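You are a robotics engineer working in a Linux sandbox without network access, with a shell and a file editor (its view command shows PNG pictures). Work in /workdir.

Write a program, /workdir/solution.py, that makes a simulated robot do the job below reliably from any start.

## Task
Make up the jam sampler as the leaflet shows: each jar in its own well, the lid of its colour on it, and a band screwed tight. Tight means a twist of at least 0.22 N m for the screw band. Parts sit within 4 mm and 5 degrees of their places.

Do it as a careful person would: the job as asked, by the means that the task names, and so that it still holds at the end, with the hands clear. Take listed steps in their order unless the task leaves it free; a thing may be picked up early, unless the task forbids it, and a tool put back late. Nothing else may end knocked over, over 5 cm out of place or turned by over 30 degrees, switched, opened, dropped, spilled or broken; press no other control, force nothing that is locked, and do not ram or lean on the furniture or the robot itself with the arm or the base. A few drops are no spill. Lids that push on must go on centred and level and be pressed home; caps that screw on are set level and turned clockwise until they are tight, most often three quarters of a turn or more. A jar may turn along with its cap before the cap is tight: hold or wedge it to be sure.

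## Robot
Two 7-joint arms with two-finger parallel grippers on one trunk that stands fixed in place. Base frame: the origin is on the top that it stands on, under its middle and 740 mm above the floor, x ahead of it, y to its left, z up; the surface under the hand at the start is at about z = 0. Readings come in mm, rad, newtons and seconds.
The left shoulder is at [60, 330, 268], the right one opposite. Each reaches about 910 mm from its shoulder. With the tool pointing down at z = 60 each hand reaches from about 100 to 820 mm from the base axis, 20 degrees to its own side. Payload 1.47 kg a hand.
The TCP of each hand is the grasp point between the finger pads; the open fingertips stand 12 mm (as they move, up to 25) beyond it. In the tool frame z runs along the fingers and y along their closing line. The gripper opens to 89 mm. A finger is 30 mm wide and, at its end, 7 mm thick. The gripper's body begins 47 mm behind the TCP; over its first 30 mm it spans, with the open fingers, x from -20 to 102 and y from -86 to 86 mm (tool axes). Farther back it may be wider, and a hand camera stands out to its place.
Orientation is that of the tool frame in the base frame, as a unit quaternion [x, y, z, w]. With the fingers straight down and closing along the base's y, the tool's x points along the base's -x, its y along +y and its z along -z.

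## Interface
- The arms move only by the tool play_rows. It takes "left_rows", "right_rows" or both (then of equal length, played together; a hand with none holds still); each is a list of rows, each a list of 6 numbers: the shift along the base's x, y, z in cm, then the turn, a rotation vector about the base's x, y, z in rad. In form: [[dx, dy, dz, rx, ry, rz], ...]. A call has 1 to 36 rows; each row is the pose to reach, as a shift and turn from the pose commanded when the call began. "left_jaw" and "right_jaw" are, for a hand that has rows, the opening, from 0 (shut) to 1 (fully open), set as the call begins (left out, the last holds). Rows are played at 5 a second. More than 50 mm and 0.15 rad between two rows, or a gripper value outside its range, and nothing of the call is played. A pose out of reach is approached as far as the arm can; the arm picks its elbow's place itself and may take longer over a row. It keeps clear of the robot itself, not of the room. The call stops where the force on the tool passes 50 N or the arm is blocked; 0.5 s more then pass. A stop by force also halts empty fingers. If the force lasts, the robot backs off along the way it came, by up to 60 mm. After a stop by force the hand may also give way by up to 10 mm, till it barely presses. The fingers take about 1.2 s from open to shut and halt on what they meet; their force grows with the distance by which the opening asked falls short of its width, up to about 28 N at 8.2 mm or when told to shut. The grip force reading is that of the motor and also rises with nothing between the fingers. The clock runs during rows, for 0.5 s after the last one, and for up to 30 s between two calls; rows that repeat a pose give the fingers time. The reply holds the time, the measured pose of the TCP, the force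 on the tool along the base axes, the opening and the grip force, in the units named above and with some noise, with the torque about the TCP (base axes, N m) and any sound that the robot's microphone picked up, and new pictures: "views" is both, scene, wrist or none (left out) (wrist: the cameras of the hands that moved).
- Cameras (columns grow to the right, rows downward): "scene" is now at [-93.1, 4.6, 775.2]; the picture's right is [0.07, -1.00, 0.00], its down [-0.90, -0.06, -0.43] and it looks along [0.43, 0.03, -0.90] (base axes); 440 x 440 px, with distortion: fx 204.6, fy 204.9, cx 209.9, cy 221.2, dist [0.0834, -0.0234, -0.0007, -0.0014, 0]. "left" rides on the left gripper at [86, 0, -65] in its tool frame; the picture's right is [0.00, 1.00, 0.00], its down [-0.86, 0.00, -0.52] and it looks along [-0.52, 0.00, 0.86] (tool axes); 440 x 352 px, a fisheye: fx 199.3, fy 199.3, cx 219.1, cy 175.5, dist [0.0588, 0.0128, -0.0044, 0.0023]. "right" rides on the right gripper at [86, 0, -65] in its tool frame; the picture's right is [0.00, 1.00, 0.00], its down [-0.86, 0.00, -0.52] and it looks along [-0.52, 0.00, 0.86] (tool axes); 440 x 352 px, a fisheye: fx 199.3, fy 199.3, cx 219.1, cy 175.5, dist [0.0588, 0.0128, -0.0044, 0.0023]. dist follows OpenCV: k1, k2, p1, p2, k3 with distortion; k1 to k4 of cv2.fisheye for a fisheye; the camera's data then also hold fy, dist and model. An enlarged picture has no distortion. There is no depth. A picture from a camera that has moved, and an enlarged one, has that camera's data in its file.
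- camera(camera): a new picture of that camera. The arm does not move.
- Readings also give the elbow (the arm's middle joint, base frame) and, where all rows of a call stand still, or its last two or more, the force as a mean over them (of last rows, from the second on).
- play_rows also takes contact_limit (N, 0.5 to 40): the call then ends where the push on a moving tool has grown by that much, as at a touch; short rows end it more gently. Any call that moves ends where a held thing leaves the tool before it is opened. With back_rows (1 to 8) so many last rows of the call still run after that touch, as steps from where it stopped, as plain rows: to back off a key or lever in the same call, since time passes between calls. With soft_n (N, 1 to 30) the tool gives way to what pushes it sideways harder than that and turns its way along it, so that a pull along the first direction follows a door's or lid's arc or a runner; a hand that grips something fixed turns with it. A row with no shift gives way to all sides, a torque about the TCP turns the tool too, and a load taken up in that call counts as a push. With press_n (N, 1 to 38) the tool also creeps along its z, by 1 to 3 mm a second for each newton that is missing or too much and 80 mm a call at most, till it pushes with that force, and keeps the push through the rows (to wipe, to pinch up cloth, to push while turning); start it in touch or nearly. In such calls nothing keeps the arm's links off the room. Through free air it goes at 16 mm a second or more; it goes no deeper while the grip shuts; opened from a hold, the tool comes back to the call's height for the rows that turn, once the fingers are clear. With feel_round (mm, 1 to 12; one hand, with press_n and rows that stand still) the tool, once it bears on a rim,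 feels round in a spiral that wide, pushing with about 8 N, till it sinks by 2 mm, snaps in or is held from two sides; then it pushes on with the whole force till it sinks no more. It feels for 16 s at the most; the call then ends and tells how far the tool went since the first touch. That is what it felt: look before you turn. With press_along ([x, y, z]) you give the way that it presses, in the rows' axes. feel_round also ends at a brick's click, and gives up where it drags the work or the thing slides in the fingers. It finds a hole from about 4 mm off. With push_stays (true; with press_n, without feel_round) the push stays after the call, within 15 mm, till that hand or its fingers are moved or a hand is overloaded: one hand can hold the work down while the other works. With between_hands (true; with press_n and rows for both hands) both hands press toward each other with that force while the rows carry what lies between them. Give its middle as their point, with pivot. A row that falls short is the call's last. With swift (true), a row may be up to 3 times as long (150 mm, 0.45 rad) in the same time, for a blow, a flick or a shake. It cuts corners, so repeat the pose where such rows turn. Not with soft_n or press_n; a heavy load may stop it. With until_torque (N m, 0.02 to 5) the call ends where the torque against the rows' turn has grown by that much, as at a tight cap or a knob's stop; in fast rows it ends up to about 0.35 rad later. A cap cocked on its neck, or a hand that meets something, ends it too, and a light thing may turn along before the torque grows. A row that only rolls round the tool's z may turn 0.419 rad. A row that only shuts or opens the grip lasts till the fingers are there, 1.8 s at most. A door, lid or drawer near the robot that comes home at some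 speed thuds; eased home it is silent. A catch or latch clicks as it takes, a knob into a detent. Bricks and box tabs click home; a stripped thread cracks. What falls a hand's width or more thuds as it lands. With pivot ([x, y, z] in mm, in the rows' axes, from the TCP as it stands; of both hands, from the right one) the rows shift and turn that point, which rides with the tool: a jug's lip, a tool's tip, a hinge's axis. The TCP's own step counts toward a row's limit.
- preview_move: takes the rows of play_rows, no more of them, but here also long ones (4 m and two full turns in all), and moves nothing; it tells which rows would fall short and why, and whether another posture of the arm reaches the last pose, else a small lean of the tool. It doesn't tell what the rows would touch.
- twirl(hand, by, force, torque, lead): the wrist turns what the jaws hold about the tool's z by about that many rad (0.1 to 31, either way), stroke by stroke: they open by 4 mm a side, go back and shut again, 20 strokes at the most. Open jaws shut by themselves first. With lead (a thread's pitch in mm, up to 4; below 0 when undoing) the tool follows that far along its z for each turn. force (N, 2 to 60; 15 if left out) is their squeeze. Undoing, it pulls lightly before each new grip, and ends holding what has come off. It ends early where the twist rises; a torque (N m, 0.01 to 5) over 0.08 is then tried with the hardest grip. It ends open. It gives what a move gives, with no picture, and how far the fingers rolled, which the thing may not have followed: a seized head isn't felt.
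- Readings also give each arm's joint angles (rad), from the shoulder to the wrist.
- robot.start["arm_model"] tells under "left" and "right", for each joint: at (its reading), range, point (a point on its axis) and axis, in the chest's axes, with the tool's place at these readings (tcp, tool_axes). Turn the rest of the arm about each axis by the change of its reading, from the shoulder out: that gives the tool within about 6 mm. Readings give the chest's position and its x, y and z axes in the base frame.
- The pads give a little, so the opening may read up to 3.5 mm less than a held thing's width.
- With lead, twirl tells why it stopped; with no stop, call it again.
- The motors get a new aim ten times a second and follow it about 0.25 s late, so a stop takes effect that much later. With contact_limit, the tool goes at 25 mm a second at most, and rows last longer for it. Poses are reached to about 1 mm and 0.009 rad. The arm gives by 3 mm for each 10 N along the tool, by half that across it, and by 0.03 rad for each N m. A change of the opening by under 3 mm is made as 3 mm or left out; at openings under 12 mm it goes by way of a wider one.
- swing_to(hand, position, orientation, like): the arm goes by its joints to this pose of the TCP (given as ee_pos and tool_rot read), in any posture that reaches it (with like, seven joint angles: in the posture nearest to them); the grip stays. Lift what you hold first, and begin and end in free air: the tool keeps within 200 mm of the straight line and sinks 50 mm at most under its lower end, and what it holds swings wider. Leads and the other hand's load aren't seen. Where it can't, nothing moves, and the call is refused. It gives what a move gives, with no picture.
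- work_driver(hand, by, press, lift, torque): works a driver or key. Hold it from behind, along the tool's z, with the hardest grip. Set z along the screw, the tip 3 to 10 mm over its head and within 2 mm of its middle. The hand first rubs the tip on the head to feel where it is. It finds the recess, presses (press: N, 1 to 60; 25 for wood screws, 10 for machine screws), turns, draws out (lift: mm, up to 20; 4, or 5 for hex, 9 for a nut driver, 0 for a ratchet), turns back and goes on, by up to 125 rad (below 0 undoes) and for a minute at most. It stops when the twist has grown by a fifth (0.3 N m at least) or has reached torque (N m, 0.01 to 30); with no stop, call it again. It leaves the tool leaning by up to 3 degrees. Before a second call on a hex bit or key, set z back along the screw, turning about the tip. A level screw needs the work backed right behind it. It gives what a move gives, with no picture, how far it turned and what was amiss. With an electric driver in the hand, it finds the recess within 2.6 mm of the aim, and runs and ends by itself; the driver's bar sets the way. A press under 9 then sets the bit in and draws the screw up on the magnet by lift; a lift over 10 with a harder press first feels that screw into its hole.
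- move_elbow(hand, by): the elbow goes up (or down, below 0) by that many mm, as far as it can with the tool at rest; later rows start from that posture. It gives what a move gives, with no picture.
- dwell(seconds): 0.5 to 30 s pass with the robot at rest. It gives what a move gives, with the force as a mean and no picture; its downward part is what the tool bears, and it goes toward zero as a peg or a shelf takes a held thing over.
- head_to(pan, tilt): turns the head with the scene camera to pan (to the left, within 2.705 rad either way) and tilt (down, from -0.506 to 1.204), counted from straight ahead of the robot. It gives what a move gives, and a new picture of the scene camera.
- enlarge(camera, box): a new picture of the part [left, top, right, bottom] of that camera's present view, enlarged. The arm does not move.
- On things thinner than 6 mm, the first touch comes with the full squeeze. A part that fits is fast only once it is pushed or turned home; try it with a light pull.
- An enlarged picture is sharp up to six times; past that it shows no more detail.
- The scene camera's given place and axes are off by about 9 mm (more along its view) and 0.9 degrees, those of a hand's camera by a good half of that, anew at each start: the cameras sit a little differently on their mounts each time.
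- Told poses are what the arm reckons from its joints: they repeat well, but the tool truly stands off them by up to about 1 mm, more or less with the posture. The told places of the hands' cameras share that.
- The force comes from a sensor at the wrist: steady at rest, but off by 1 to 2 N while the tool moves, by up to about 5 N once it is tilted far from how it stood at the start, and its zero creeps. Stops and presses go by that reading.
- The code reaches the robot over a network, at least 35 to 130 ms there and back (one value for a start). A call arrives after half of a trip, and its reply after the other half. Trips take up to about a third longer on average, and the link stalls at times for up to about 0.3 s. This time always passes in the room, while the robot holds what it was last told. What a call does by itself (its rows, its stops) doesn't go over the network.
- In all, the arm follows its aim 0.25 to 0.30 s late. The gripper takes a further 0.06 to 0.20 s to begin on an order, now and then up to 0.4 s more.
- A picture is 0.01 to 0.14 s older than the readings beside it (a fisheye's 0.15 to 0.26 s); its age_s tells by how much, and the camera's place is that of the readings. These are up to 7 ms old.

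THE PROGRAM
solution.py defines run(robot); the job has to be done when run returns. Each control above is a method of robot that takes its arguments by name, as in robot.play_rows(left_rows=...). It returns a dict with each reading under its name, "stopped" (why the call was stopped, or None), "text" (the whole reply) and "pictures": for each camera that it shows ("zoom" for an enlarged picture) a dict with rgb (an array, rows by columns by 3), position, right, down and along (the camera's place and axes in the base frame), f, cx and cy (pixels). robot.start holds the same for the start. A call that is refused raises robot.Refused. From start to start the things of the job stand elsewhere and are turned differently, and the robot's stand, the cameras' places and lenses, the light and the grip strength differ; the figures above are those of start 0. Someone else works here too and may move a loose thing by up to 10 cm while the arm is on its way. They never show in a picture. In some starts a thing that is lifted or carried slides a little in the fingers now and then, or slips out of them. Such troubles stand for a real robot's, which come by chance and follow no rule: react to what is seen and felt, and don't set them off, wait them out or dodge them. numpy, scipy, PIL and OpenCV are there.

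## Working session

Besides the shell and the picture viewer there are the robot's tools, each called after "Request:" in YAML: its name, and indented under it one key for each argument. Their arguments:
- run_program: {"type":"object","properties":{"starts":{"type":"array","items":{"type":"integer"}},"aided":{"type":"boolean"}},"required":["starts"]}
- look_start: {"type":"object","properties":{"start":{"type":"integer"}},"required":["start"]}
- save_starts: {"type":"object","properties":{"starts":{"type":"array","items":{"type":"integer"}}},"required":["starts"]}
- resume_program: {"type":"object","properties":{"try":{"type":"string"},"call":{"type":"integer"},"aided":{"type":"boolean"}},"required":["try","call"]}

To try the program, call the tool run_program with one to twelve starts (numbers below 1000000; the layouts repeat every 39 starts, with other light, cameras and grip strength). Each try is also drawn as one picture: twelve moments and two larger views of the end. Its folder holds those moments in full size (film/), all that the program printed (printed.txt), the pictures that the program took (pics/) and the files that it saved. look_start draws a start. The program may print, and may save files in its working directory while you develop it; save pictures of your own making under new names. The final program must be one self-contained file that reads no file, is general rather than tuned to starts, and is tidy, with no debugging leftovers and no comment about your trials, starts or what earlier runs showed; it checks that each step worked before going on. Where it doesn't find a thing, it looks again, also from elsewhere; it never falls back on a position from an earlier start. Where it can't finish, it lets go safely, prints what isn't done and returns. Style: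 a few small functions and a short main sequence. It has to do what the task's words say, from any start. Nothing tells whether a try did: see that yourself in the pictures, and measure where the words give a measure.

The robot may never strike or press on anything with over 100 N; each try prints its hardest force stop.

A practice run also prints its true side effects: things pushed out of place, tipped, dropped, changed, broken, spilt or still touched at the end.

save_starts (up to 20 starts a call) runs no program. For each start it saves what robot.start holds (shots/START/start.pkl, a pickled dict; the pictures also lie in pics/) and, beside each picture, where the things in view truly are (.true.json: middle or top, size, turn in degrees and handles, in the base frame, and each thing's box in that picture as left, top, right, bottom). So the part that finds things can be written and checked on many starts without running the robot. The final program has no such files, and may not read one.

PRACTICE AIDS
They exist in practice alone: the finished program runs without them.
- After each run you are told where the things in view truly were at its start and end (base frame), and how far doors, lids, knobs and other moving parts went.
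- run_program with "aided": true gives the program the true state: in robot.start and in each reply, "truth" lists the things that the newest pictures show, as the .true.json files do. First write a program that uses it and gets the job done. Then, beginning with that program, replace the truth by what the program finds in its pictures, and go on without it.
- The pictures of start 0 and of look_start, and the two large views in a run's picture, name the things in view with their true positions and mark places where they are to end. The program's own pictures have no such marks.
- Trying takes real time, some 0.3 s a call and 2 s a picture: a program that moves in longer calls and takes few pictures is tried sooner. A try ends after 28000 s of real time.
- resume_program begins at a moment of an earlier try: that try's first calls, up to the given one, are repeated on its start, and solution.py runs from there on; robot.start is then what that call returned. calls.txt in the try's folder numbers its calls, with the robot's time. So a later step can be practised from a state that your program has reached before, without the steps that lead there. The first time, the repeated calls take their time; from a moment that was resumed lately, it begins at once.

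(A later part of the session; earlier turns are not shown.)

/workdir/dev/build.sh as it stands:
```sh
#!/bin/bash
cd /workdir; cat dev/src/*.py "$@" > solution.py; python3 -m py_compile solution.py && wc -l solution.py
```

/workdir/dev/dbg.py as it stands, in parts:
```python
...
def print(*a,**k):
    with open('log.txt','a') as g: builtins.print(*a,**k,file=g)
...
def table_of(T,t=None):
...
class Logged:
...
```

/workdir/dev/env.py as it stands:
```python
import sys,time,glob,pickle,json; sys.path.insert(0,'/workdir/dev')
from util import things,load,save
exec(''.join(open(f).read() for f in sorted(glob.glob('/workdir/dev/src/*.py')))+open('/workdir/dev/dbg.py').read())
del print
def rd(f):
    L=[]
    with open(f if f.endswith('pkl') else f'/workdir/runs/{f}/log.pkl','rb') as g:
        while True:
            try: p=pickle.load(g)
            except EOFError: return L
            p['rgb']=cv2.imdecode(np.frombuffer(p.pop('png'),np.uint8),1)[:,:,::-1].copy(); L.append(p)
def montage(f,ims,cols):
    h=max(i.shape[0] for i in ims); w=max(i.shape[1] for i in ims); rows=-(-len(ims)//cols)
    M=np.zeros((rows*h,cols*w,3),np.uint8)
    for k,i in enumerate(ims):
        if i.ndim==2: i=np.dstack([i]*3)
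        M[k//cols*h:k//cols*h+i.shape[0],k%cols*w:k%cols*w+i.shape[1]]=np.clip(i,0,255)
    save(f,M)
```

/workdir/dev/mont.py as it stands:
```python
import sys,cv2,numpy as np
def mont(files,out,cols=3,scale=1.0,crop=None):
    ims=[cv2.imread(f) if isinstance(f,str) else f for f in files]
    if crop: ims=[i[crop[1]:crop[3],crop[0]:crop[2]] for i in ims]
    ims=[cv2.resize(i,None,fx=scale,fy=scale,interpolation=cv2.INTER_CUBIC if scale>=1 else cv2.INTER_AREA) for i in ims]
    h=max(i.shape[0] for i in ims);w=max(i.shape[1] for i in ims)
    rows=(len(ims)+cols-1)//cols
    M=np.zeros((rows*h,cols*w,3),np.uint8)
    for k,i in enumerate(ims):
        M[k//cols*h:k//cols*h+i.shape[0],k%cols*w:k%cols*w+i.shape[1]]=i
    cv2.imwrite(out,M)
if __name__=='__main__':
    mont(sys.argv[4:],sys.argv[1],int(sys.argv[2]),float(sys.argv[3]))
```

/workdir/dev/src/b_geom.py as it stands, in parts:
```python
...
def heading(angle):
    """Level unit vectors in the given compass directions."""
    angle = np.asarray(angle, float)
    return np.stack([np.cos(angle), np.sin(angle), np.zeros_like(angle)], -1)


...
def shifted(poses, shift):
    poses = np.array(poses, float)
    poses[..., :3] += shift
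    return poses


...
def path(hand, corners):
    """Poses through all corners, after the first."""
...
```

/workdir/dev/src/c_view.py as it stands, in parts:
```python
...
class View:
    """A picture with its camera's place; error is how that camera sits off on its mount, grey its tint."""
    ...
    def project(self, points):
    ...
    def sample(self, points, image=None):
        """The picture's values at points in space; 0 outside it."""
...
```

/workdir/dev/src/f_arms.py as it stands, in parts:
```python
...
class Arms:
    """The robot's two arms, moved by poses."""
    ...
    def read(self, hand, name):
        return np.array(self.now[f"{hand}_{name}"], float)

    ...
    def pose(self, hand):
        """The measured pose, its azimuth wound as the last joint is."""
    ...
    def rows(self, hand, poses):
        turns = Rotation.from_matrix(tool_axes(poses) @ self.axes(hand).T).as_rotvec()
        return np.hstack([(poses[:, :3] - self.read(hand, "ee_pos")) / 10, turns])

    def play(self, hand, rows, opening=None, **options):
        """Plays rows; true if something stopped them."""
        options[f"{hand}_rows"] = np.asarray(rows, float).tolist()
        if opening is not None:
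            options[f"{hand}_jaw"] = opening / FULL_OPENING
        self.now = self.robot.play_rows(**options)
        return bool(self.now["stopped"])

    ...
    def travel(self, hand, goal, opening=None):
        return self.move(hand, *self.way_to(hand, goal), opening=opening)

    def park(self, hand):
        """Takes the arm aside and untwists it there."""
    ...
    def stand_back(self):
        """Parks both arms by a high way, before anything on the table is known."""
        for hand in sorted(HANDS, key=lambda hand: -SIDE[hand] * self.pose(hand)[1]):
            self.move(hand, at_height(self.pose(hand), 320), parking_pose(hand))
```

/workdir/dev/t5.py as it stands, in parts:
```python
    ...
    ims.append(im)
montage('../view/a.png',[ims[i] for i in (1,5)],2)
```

View /workdir/view/a.png

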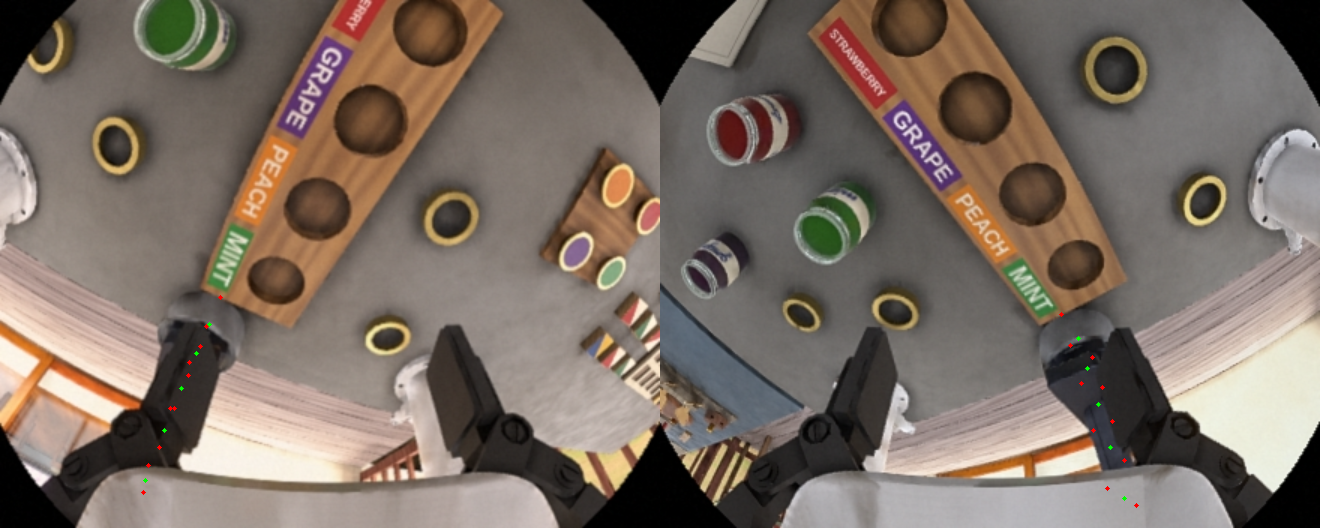

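```bash
cd /workdir/dev; cat > t6.py <<'E'
from env import *
C=[]
for f in sorted(glob.glob('/workdir/runs/01[78]*/log.pkl')):
  for p in rd(f):
    if p['cam']=='scene': continue
    v=View(p); u=v.project(np.array([[0,0,20.],[-20,0,150.]]))
    d=v.origin-[0,0,80]; side=abs(d[1])/np.linalg.norm(d)
    if (u>20).all() and (u[:,0]<420).all() and (u[:,1]<(225 if 'model' in p else 420)).all(): C.append((side*p['f']/np.linalg.norm(d),p))
C.sort(key=lambda c:-c[0]); ims=[]
for s,p in C[:4]:
    v=View(p); X,Z=np.meshgrid(np.arange(-120,100,.5),np.arange(260,-10,-.5))
    im=v.sample(np.stack([X,0*X,Z],-1))*1.6
    im=np.ascontiguousarray(np.clip(im,0,255).astype(np.uint8))
    for x in range(-100,100,50): cv2.line(im,((x+120)*2,0),((x+120)*2,540),(255,255,0),1); cv2.putText(im,str(x),((x+120)*2,12),0,.4,(255,0,0))
    for z in range(0,260,50): cv2.line(im,(0,(260-z)*2),(440,(260-z)*2),(255,255,0),1); cv2.putText(im,str(z),(0,(260-z)*2),0,.4,(255,0,0))
    ims.append(im); print(v.origin)
montage('../view/a.png',ims,4)
E
python3 t6.py
```

```text
[332.8 -68.6 353.6]
[299.3  39.6 354.8]
[277.  -23.2 354.9]
```

View /workdir/view/a.png

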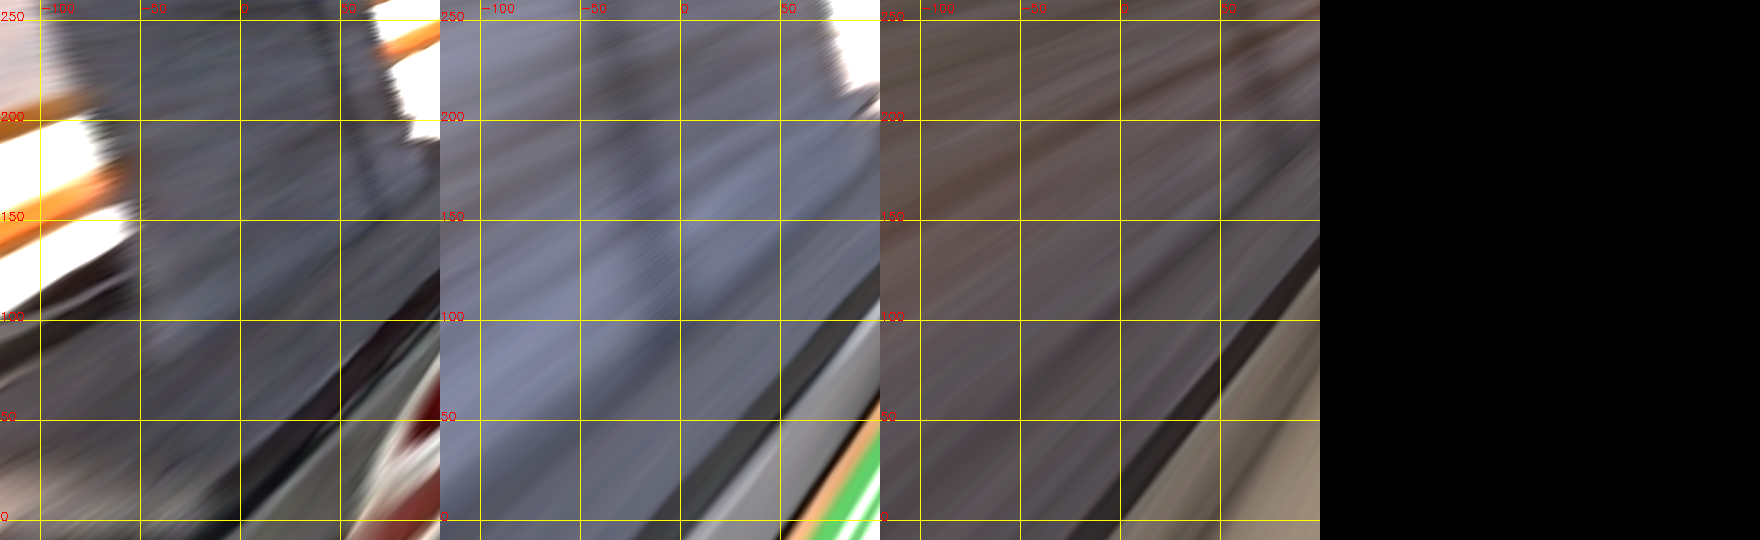

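```bash
cd /workdir/dev; cat > x1.py <<'E'
def run(robot):
    robot=Logged(robot); t=table_of(robot.start['truth']); A=Arms(robot,t); A.stand_back(); h='right'
    A.travel(h,np.array([330,-200,250,0.3,0]))
    A.now=robot.move_elbow(hand=h,by=200); print(A.now['text'][-200:])
    A.travel(h,np.array([60,-90,150,np.radians(-50),np.radians(10)]))
    print(A.read(h,'elbow')); A.now=robot.move_elbow(hand=h,by=200); print(A.read(h,'elbow'))
    robot.camera(camera=h)
    A.travel(h,np.array([300,-100,200,2.8,0]))
    P=path(h,[A.pose(h),np.array([300,-100,200,-1.5,0.2])])
    try: A.play(h,A.rows(h,P))
    except robot.Refused: pass
    A.park(h); h='left'
    A.travel(h,np.array([20,90,130,np.radians(45),np.radians(15)])); robot.dwell(seconds=0.5); robot.camera(camera=h)
    A.travel(h,np.array([200,0,200,0,0]),opening=0)
    for z in (40,70,100,130,160):
      for a in (0,45,90):
        lo,hi=0,100
        for i in range(5):
            m=(lo+hi)/2; g=np.array([*(m*heading(np.radians(a)))[:2],z,np.radians(a-150),0])
            if 'every row is in reach' in robot.r.preview_move(left_rows=A.rows(h,np.array([shifted(g,[100,50,0]),g])).tolist()): hi=m
            else: lo=m
        print('z',z,'dir',a,hi)
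E
./build.sh dev/dbg.py dev/x1.py
```

```text
519 solution.py
```

Request:
run_program:
  starts: [30]
  aided: true

```text
start 30: the program ran to its end; ended at 73 s after 93 calls; force stops 0; side effects: none; picture: runs/019_start30/film.png
truly, at the start (base frame, mm): jam caddy middle [405.0, 54.0, 14.0], turned -101.0 degrees; strawberry jam jar middle [438.0, 502.0, 35.0], turned -124.0 degrees; red flat lid middle [313.0, -340.0, 22.0], turned 178.0 degrees; grape jam jar middle [300.0, 340.0, 35.0], turned 140.0 degrees; purple flat lid middle [228.0, -249.0, 22.0], turned 178.0 degrees; peach jam jar middle [434.0, 371.0, 35.0], turned -85.0 degrees; orange flat lid middle [316.0, -252.0, 22.0], turned 178.0 degrees; mint jam jar middle [234.0, 200.0, 35.0], turned 176.0 degrees; green flat lid middle [225.0, -337.0, 22.0], turned 178.0 degrees; screw band middle [166.0, -141.0, 7.0], turned 37.0 degrees; screw band middle [463.0, -228.0, 7.0], turned 11.0 degrees; screw band middle [134.0, 492.0, 7.0], turned 152.0 degrees; screw band middle [230.0, -19.0, 7.0], turned 82.0 degrees; sampler leaflet middle [632.0, 84.0, 133.0], turned -95.0 degrees; lid rest middle [271.0, -295.0, 10.0], turned -92.0 degrees; red and cream tile middle [330.0, -452.0, 10.0], turned -85.0 degrees
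truly, at the end (base frame, mm): jam caddy middle [405.0, 54.0, 14.0], turned -101.0 degrees; red flat lid middle [313.0, -340.0, 22.0], turned 178.0 degrees; grape jam jar middle [300.0, 340.0, 35.0], turned 140.0 degrees; purple flat lid middle [228.0, -249.0, 22.0], turned 178.0 degrees; peach jam jar middle [434.0, 371.0, 35.0], turned -85.0 degrees; orange flat lid middle [316.0, -252.0, 22.0], turned 178.0 degrees; mint jam jar middle [234.0, 200.0, 35.0], turned 176.0 degrees; green flat lid middle [225.0, -337.0, 22.0], turned 178.0 degrees; screw band middle [166.0, -141.0, 7.0], turned 37.0 degrees; screw band middle [463.0, -228.0, 7.0], turned 11.0 degrees; screw band middle [134.0, 492.0, 7.0], turned 152.0 degrees; screw band middle [230.0, -19.0, 7.0], turned 82.0 degrees; green and cream tile middle [250.0, -612.0, 10.0], turned -92.0 degrees; red and cream tile middle [330.0, -612.0, 10.0], turned 177.0 degrees; lid rest middle [271.0, -295.0, 10.0], turned -92.0 degrees; red and cream tile middle [250.0, -532.0, 10.0], turned -89.0 degrees
```

```bash
cd /workdir; cut -c1-230 runs/019*/log.txt; python3 dev/mont.py view/a.png 2 2 $(ls runs/019*/pics/*.png | tail -2)
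```

```text
  #1 t6 r n26 [ 350.5 -596.   319.1] 8/-0.0 F [0.2 0.1 0. ] Tz 0.0 w 88.8 q [ 0.4 -0.5 -0.9  2.1 -0.4  1.4 -0.5]  
  #2 t9 r n11 [ 186.  -709.2  320.9] -71/0.1 F [ 0.1 -0.1 -0.1] Tz 0.0 w 88.8 q [-0.1 -0.5 -0.9  2.  -0.4  1.4  0.3]  
  #3 t14 l n26 [356.2 596.2 320.4] -8/-0.2 F [0.1 0.  0.1] Tz 0.0 w 88.8 q [-0.1 -0.3 -0.5  2.1 -0.2  1.4 -0.7]  
  #4 t17 l n11 [186.6 709.2 319.5] 71/0.0 F [ 0.2  0.  -0.1] Tz 0.0 w 88.8 q [-0.5 -0.3 -0.6  2.1 -0.2  1.4  0.2]  
  #5 t23 r n24 [ 330.5 -200.6  249.1] 17/0.1 F [ 0.  -0.2  0.1] Tz -0.01 w 88.8 q [ 0.5 -0.6 -0.   2.5 -0.   1.2  0.2]  
  #6 t24 r n0 [ 330.4 -200.6  249.3] 17/0.1 F [ 0.1 -0.1  0. ] Tz -0.01 w 88.8 q [ 0.5 -0.6 -0.   2.5 -0.   1.2  0.2] hand=right by=200 
537.9]
right hand out of reach, approached as far as the arm can: row 1
chest position: [0.1, 0.1, 267.9]
chest axes: [[1.0, 0.0, 0.0], [0.0, 1.0, 0.0], [0.0, 0.0, 1.0]]
head pan, tilt: [0.239, 1.175]
  #7 t27 r n12 [ 60.1 -89.5 150.4] -50/10.0 F [0.2 0.2 0. ] Tz 0.01 w 88.8 q [ 0.8 -1.1  0.7  2.9  0.8  1.2  1.7]  
[-139.1 -480.1  430.9]
  #8 t28 r n0 [ 60.1 -89.6 150.2] -50/10.1 F [ 0.1  0.3 -0.1] Tz 0.01 w 88.8 q [ 1.3 -0.9  0.2  3.   0.3  1.   2.1] hand=right by=200 
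[   3.1 -526.   485. ]
  #10 t34 r n25 [257.1 -97.5 195.2] 119/1.5 F [0.  0.  0.2] Tz -0.01 w 88.8 q [ 1.8 -0.8 -0.8  2.6 -0.6  1.2 -0.7]  
  #11 t36 r n6 [299.8 -99.4 199.8] 160/0.2 F [0. 0. 0.] Tz -0.01 w 88.8 q [ 1.9 -0.9 -1.   2.5 -0.7  1.3 -1.4]  
  #12 t43 r n33 [299.7 -99.8 200.2] -86/11.5 F [0.2 0.5 0. ] Tz 0.01 w 88.8 q [ 1.  -0.6 -0.3  2.7  0.   0.9  2.2]  
  #13 t48 r n21 [ 185.9 -710.4  320.3] -71/-0.0 F [ 0.3 -0.1  0.2] Tz -0.01 w 88.8 q [ 0.5 -1.1 -1.   2.  -0.9  1.8  0.8]  
  #14 t50 r n0 [ 186.3 -710.2  319.5] -71/0.1 F [0.1 0.1 0. ] Tz 0.0 w 88.8 q [-0.5 -0.3 -0.6  2.  -0.2  1.4  0.2] hand=right position=[186.12894495810747, -709.5938477422344, 320.0] like=[-0.5, -0.4, -0.65, 2.05, -0.2, 1.4, 0.2] 
  #15 t59 l n35 [ 19.9  90.1 129.3] 45/15.2 F [0.3 0.1 0.4] Tz 0.01 w 88.8 q [ 1.  -1.1  0.7  3.   0.9  1.1  1.8]  
  #18 t66 l n23 [199.4   0.4 200.1] 0/-0.0 F [ 0.2 -0.2  0.3] Tz 0.01 w 0.0 q [ 0.9 -0.4  0.3  2.5  0.1  1.   1.1] left_jaw=0.00 
z 40 dir 0 71.875
z 40 dir 45 71.875
z 40 dir 90 71.875
z 70 dir 0 68.75
z 70 dir 45 68.75
z 70 dir 90 71.875
z 100 dir 0 50.0
z 100 dir 45 50.0
z 100 dir 90 65.625
z 130 dir 0 34.375
z 130 dir 45 46.875
z 130 dir 90 65.625
z 160 dir 0 28.125
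z 160 dir 45 43.75
z 160 dir 90 62.5
```

View /workdir/view/a.png

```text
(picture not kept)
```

```bash
cd /workdir; ls dev dev/src runs; cat dev/build.sh; cat dev/src/a_head.py dev/src/b_geom.py
```

```text
dev:
base0.py
build.sh
collect.py
dbg.py
env.py
lay.py
mont.py
plan_test.py
src
t1.py
t2.py
t3.py
t4.py
t5.py
t6.py
util.py
x1.py

dev/src:
a_head.py
b_geom.py
c_view.py
d_find.py
e_plan.py
f_arms.py

runs:
003_start2
004_start10
005_start0
006_start0
007_start0
008_start0
009_start0
010_start1
010_start2
010_start20
010_start3
011_start0
012_start0
013_start0
014_start0
015_start0
016_start3
016_start7
017_start3
017_start7
018_start10
018_start18
018_start2
018_start24
018_start29
018_start34
018_start37
018_start4
019_start30
#!/bin/bash
cd /workdir; cat dev/src/*.py "$@" > solution.py; python3 -m py_compile solution.py && wc -l solution.py
"""Makes up the jam sampler: jars into their wells, lids on, bands on and tight.

Lengths are in mm, angles in rad. A pose is [x, y, z, azimuth, lean]: the TCP, the compass
direction of the hand's camera, and how far the wrist leans over in that direction.
"""
from collections import namedtuple
from itertools import product

import cv2
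import numpy as np
from scipy.optimize import least_squares
from scipy.spatial.transform import Rotation

HANDS = ("left", "right")
OTHER = {"left": "right", "right": "left"}
SIDE = {"left": 1, "right": -1}
SHOULDER = {hand: np.array([60.0, 330.0 * SIDE[hand], 268.0]) for hand in HANDS}
FULL_OPENING = 89.0
FINGERTIP = 22.5
WRIST = 247.0
UP = np.array([0.0, 0.0, 1.0])

COLOURS = ("red", "purple", "orange", "green")
WELL_X = dict(zip(COLOURS, (-129.0, -43.0, 43.0, 129.0)))
WELL_Y, WELL_RADIUS, LABEL_Y, CADDY_TOP = 14.0, 29.2, -38.0, 28.0

# grip: depth of the fingertips under the top; start_top, end_top: height of the top before and after placing
Kind = namedtuple("Kind", "name radius height grip opening start_top end_top")
JAR = Kind("jar", 28.0, 70.0, 34.5, 74.0, 70.0, 82.0)
LID = Kind("lid", 25.0, 4.0, 5.5, 66.0, 24.0, 84.0)
BAND = Kind("band", 28.0, 14.0, 11.2, 70.0, 14.0, 90.0)


class GiveUp(Exception):
    """A step cannot be finished."""


# ---------------------------------------------------------------- geometry

def wrap(angle):
    return (angle + np.pi) % (2 * np.pi) - np.pi


def heading(angle):
    """Level unit vectors in the given compass directions."""
    angle = np.asarray(angle, float)
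    return np.stack([np.cos(angle), np.sin(angle), np.zeros_like(angle)], -1)


def from_frame(frame, points):
    """Base coordinates of points given in the level frame (x, y, yaw)."""
    axes = np.array([heading(frame[2]), heading(frame[2] + np.pi / 2), UP])
    return np.asarray(points) @ axes + [frame[0], frame[1], 0]


def to_frame(frame, points):
    return from_frame((0, 0, -frame[2]), points - [frame[0], frame[1], 0])


def tool_axes(poses):
    out, lean = heading(poses[..., 3]), poses[..., 4:5]
    x = np.cos(lean) * out - np.sin(lean) * UP
    z = -np.sin(lean) * out - np.cos(lean) * UP
    return np.stack([x, np.cross(z, x), z], -1)


def wrist_offset(hand, poses):
    """The wrist as seen from the shoulder."""
    return poses[..., :3] - WRIST * tool_axes(poses)[..., 2] - SHOULDER[hand]


def bearing(hand, poses):
    offset = wrist_offset(hand, poses)
    return np.arctan2(offset[..., 1], offset[..., 0])


def shifted(poses, shift):
    poses = np.array(poses, float)
    poses[..., :3] += shift
    return poses


def at_height(poses, z):
    poses = np.array(poses, float)
    poses[..., 2] = z
    return poses


def backed_off(poses, distance=70):
    return shifted(poses, -distance * tool_axes(poses)[..., 2])


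def grip_poses(hand, point, azimuths, lean):
    """Poses whose pads close on the upright line through point, their lowest corners level with it."""
    poses = np.array([[0, 0, 0, azimuth, lean] for azimuth in azimuths], float)
    across = np.clip(24 * np.sin(lean), -15, 15)
    rise = (15 - abs(across)) * abs(np.sin(lean))
    poses[:, :3] = point + rise * UP - tool_axes(poses) @ [across, 0, FINGERTIP]
    poses[:, 3] = bearing(hand, poses) + wrap(poses[:, 3] - bearing(hand, poses))
    return poses


def sweep(hand, start, end, step=42.0, turn=0.135):
    """Poses from start to end, eased at both ends, with the wrist on an arc round its shoulder."""
    ends = np.array([start, end])
    radii, bearings = np.linalg.norm(wrist_offset(hand, ends)[:, :2], axis=1), bearing(hand, ends)

    def between(shares):
        poses = start + shares[:, None] * (end - start)
        arc = np.interp(shares, [0, 1], radii)[:, None] * heading(np.interp(shares, [0, 1], bearings))
        poses[:, :2] += (arc - wrist_offset(hand, poses))[:, :2]
        return poses

    pace = np.diff(between(np.linspace(0, 1, 21)), axis=0) * 20
    count = int(max(np.linalg.norm(pace[:, :3], axis=1).max() / step, np.linalg.norm(pace[0, 3:]) / turn)) + 1
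    return between(np.append((np.arange(count) + 0.5) / count, 1))


def path(hand, corners):
    """Poses through all corners, after the first."""
    kept = [corners[0]]
    for corner in corners[1:-1]:
        if min(np.abs((corner - near) * [1, 1, 1, 100, 100]).max() for near in (kept[-1], corners[-1])) > 3:
            kept.append(corner)
    return np.vstack([sweep(hand, *leg) for leg in zip(kept, kept[1:] + corners[-1:])])


def forearm(hand, poses):
    """Points along the forearm, from the wrist to an elbow that stands straight up."""
    outward = heading(bearing(hand, poses))
    end = wrist_offset(hand, poses) - 76 * outward
    span = np.linalg.norm(end, axis=-1, keepdims=True)
    pitch = np.arcsin(end[:, 2:] / span) + np.arccos(np.clip((span**2 + 298**2 - 351**2) / (2 * 298 * span), -1, 1))
    elbow = 298 * (np.cos(pitch) * outward + np.sin(pitch) * UP)
    return SHOULDER[hand] + np.linspace(end, elbow, 6, axis=1)


def arm_balls(hand, poses, opening):
    """Centres and radii of balls that fill the fingers, gripper, camera, wrist and forearm."""
    y = opening / 2
    finger = [(-11, y + 4, 16, 4), (11, y + 4, 16, 4), (-9, y + 6, 2, 7), (9, y + 6, 2, 7), (0, y + 13, -18, 14),
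              (0, y + 22, -40, 17), (0, y / 2 + 30, -66, 20), (0, 20, -70, 23)]
    body = [(0, 0, -115, 48), (-46, 0, -105, 30), (90, 0, -75, 24), (60, 0, -115, 26),
            (0, 0, -160, 45), (0, 0, -205, 45), (0, 0, -WRIST, 55)]
    balls = np.vstack([finger, np.multiply(finger, [1, -1, 1, 1]), body])
    centres = poses[:, None, :3] + np.einsum("nij,kj->nki", tool_axes(poses), balls[:, :3])
    return np.concatenate([centres, forearm(hand, poses)], 1), np.append(balls[:, 3], [52, 55, 60, 65, 70, 75])


def arms_gap(hand, poses, other_pose):
    """For each pose of one arm, its distance from the other arm."""
    centres, radii = arm_balls(hand, poses, 70)
    others = arm_balls(OTHER[hand], other_pose[None], 62)[0][0]
    return (np.linalg.norm(centres[:, :, None] - others, axis=-1) - radii[:, None] - radii).min((1, 2))


def post_gap(points, x, y, radius, top):
    """Distance of points from an upright cylinder."""
    side, over = np.hypot(points[..., 0] - x, points[..., 1] - y) - radius, points[..., 2] - top
    return np.hypot(np.maximum(side, 0), np.maximum(over, 0)) + np.minimum(np.maximum(side, over), 0)


def caddy_gap(points, caddy):
    return (np.abs(to_frame(caddy, points)) - [178, 54, CADDY_TOP]).max(-1)


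def leaflet_gap(points, leaflet):
    x, y, z = np.moveaxis(to_frame(leaflet, points), -1, 0)
    return np.maximum.reduce([np.abs(x) - 210, 0.5 * z - 0.866 * (y + 96), z - 265])


def neighbours_gap(points, leaflet):
    """Distance of points from the back of the table on both sides, where other jobs have their tall things."""
    return np.maximum.reduce([480 - np.abs(points[..., 1] - leaflet[1]), 480 - points[..., 0], points[..., 2] - 320])


def robot_gap(points):
    """Distance of points from the camera mast and the arms' columns."""
    posts = [(0, 0, 55, 100), (-10, 0, 35, 800), (60, 330, 63, 330), (60, -330, 63, 330)]
    return np.minimum.reduce([post_gap(points, *post) for post in posts])
```

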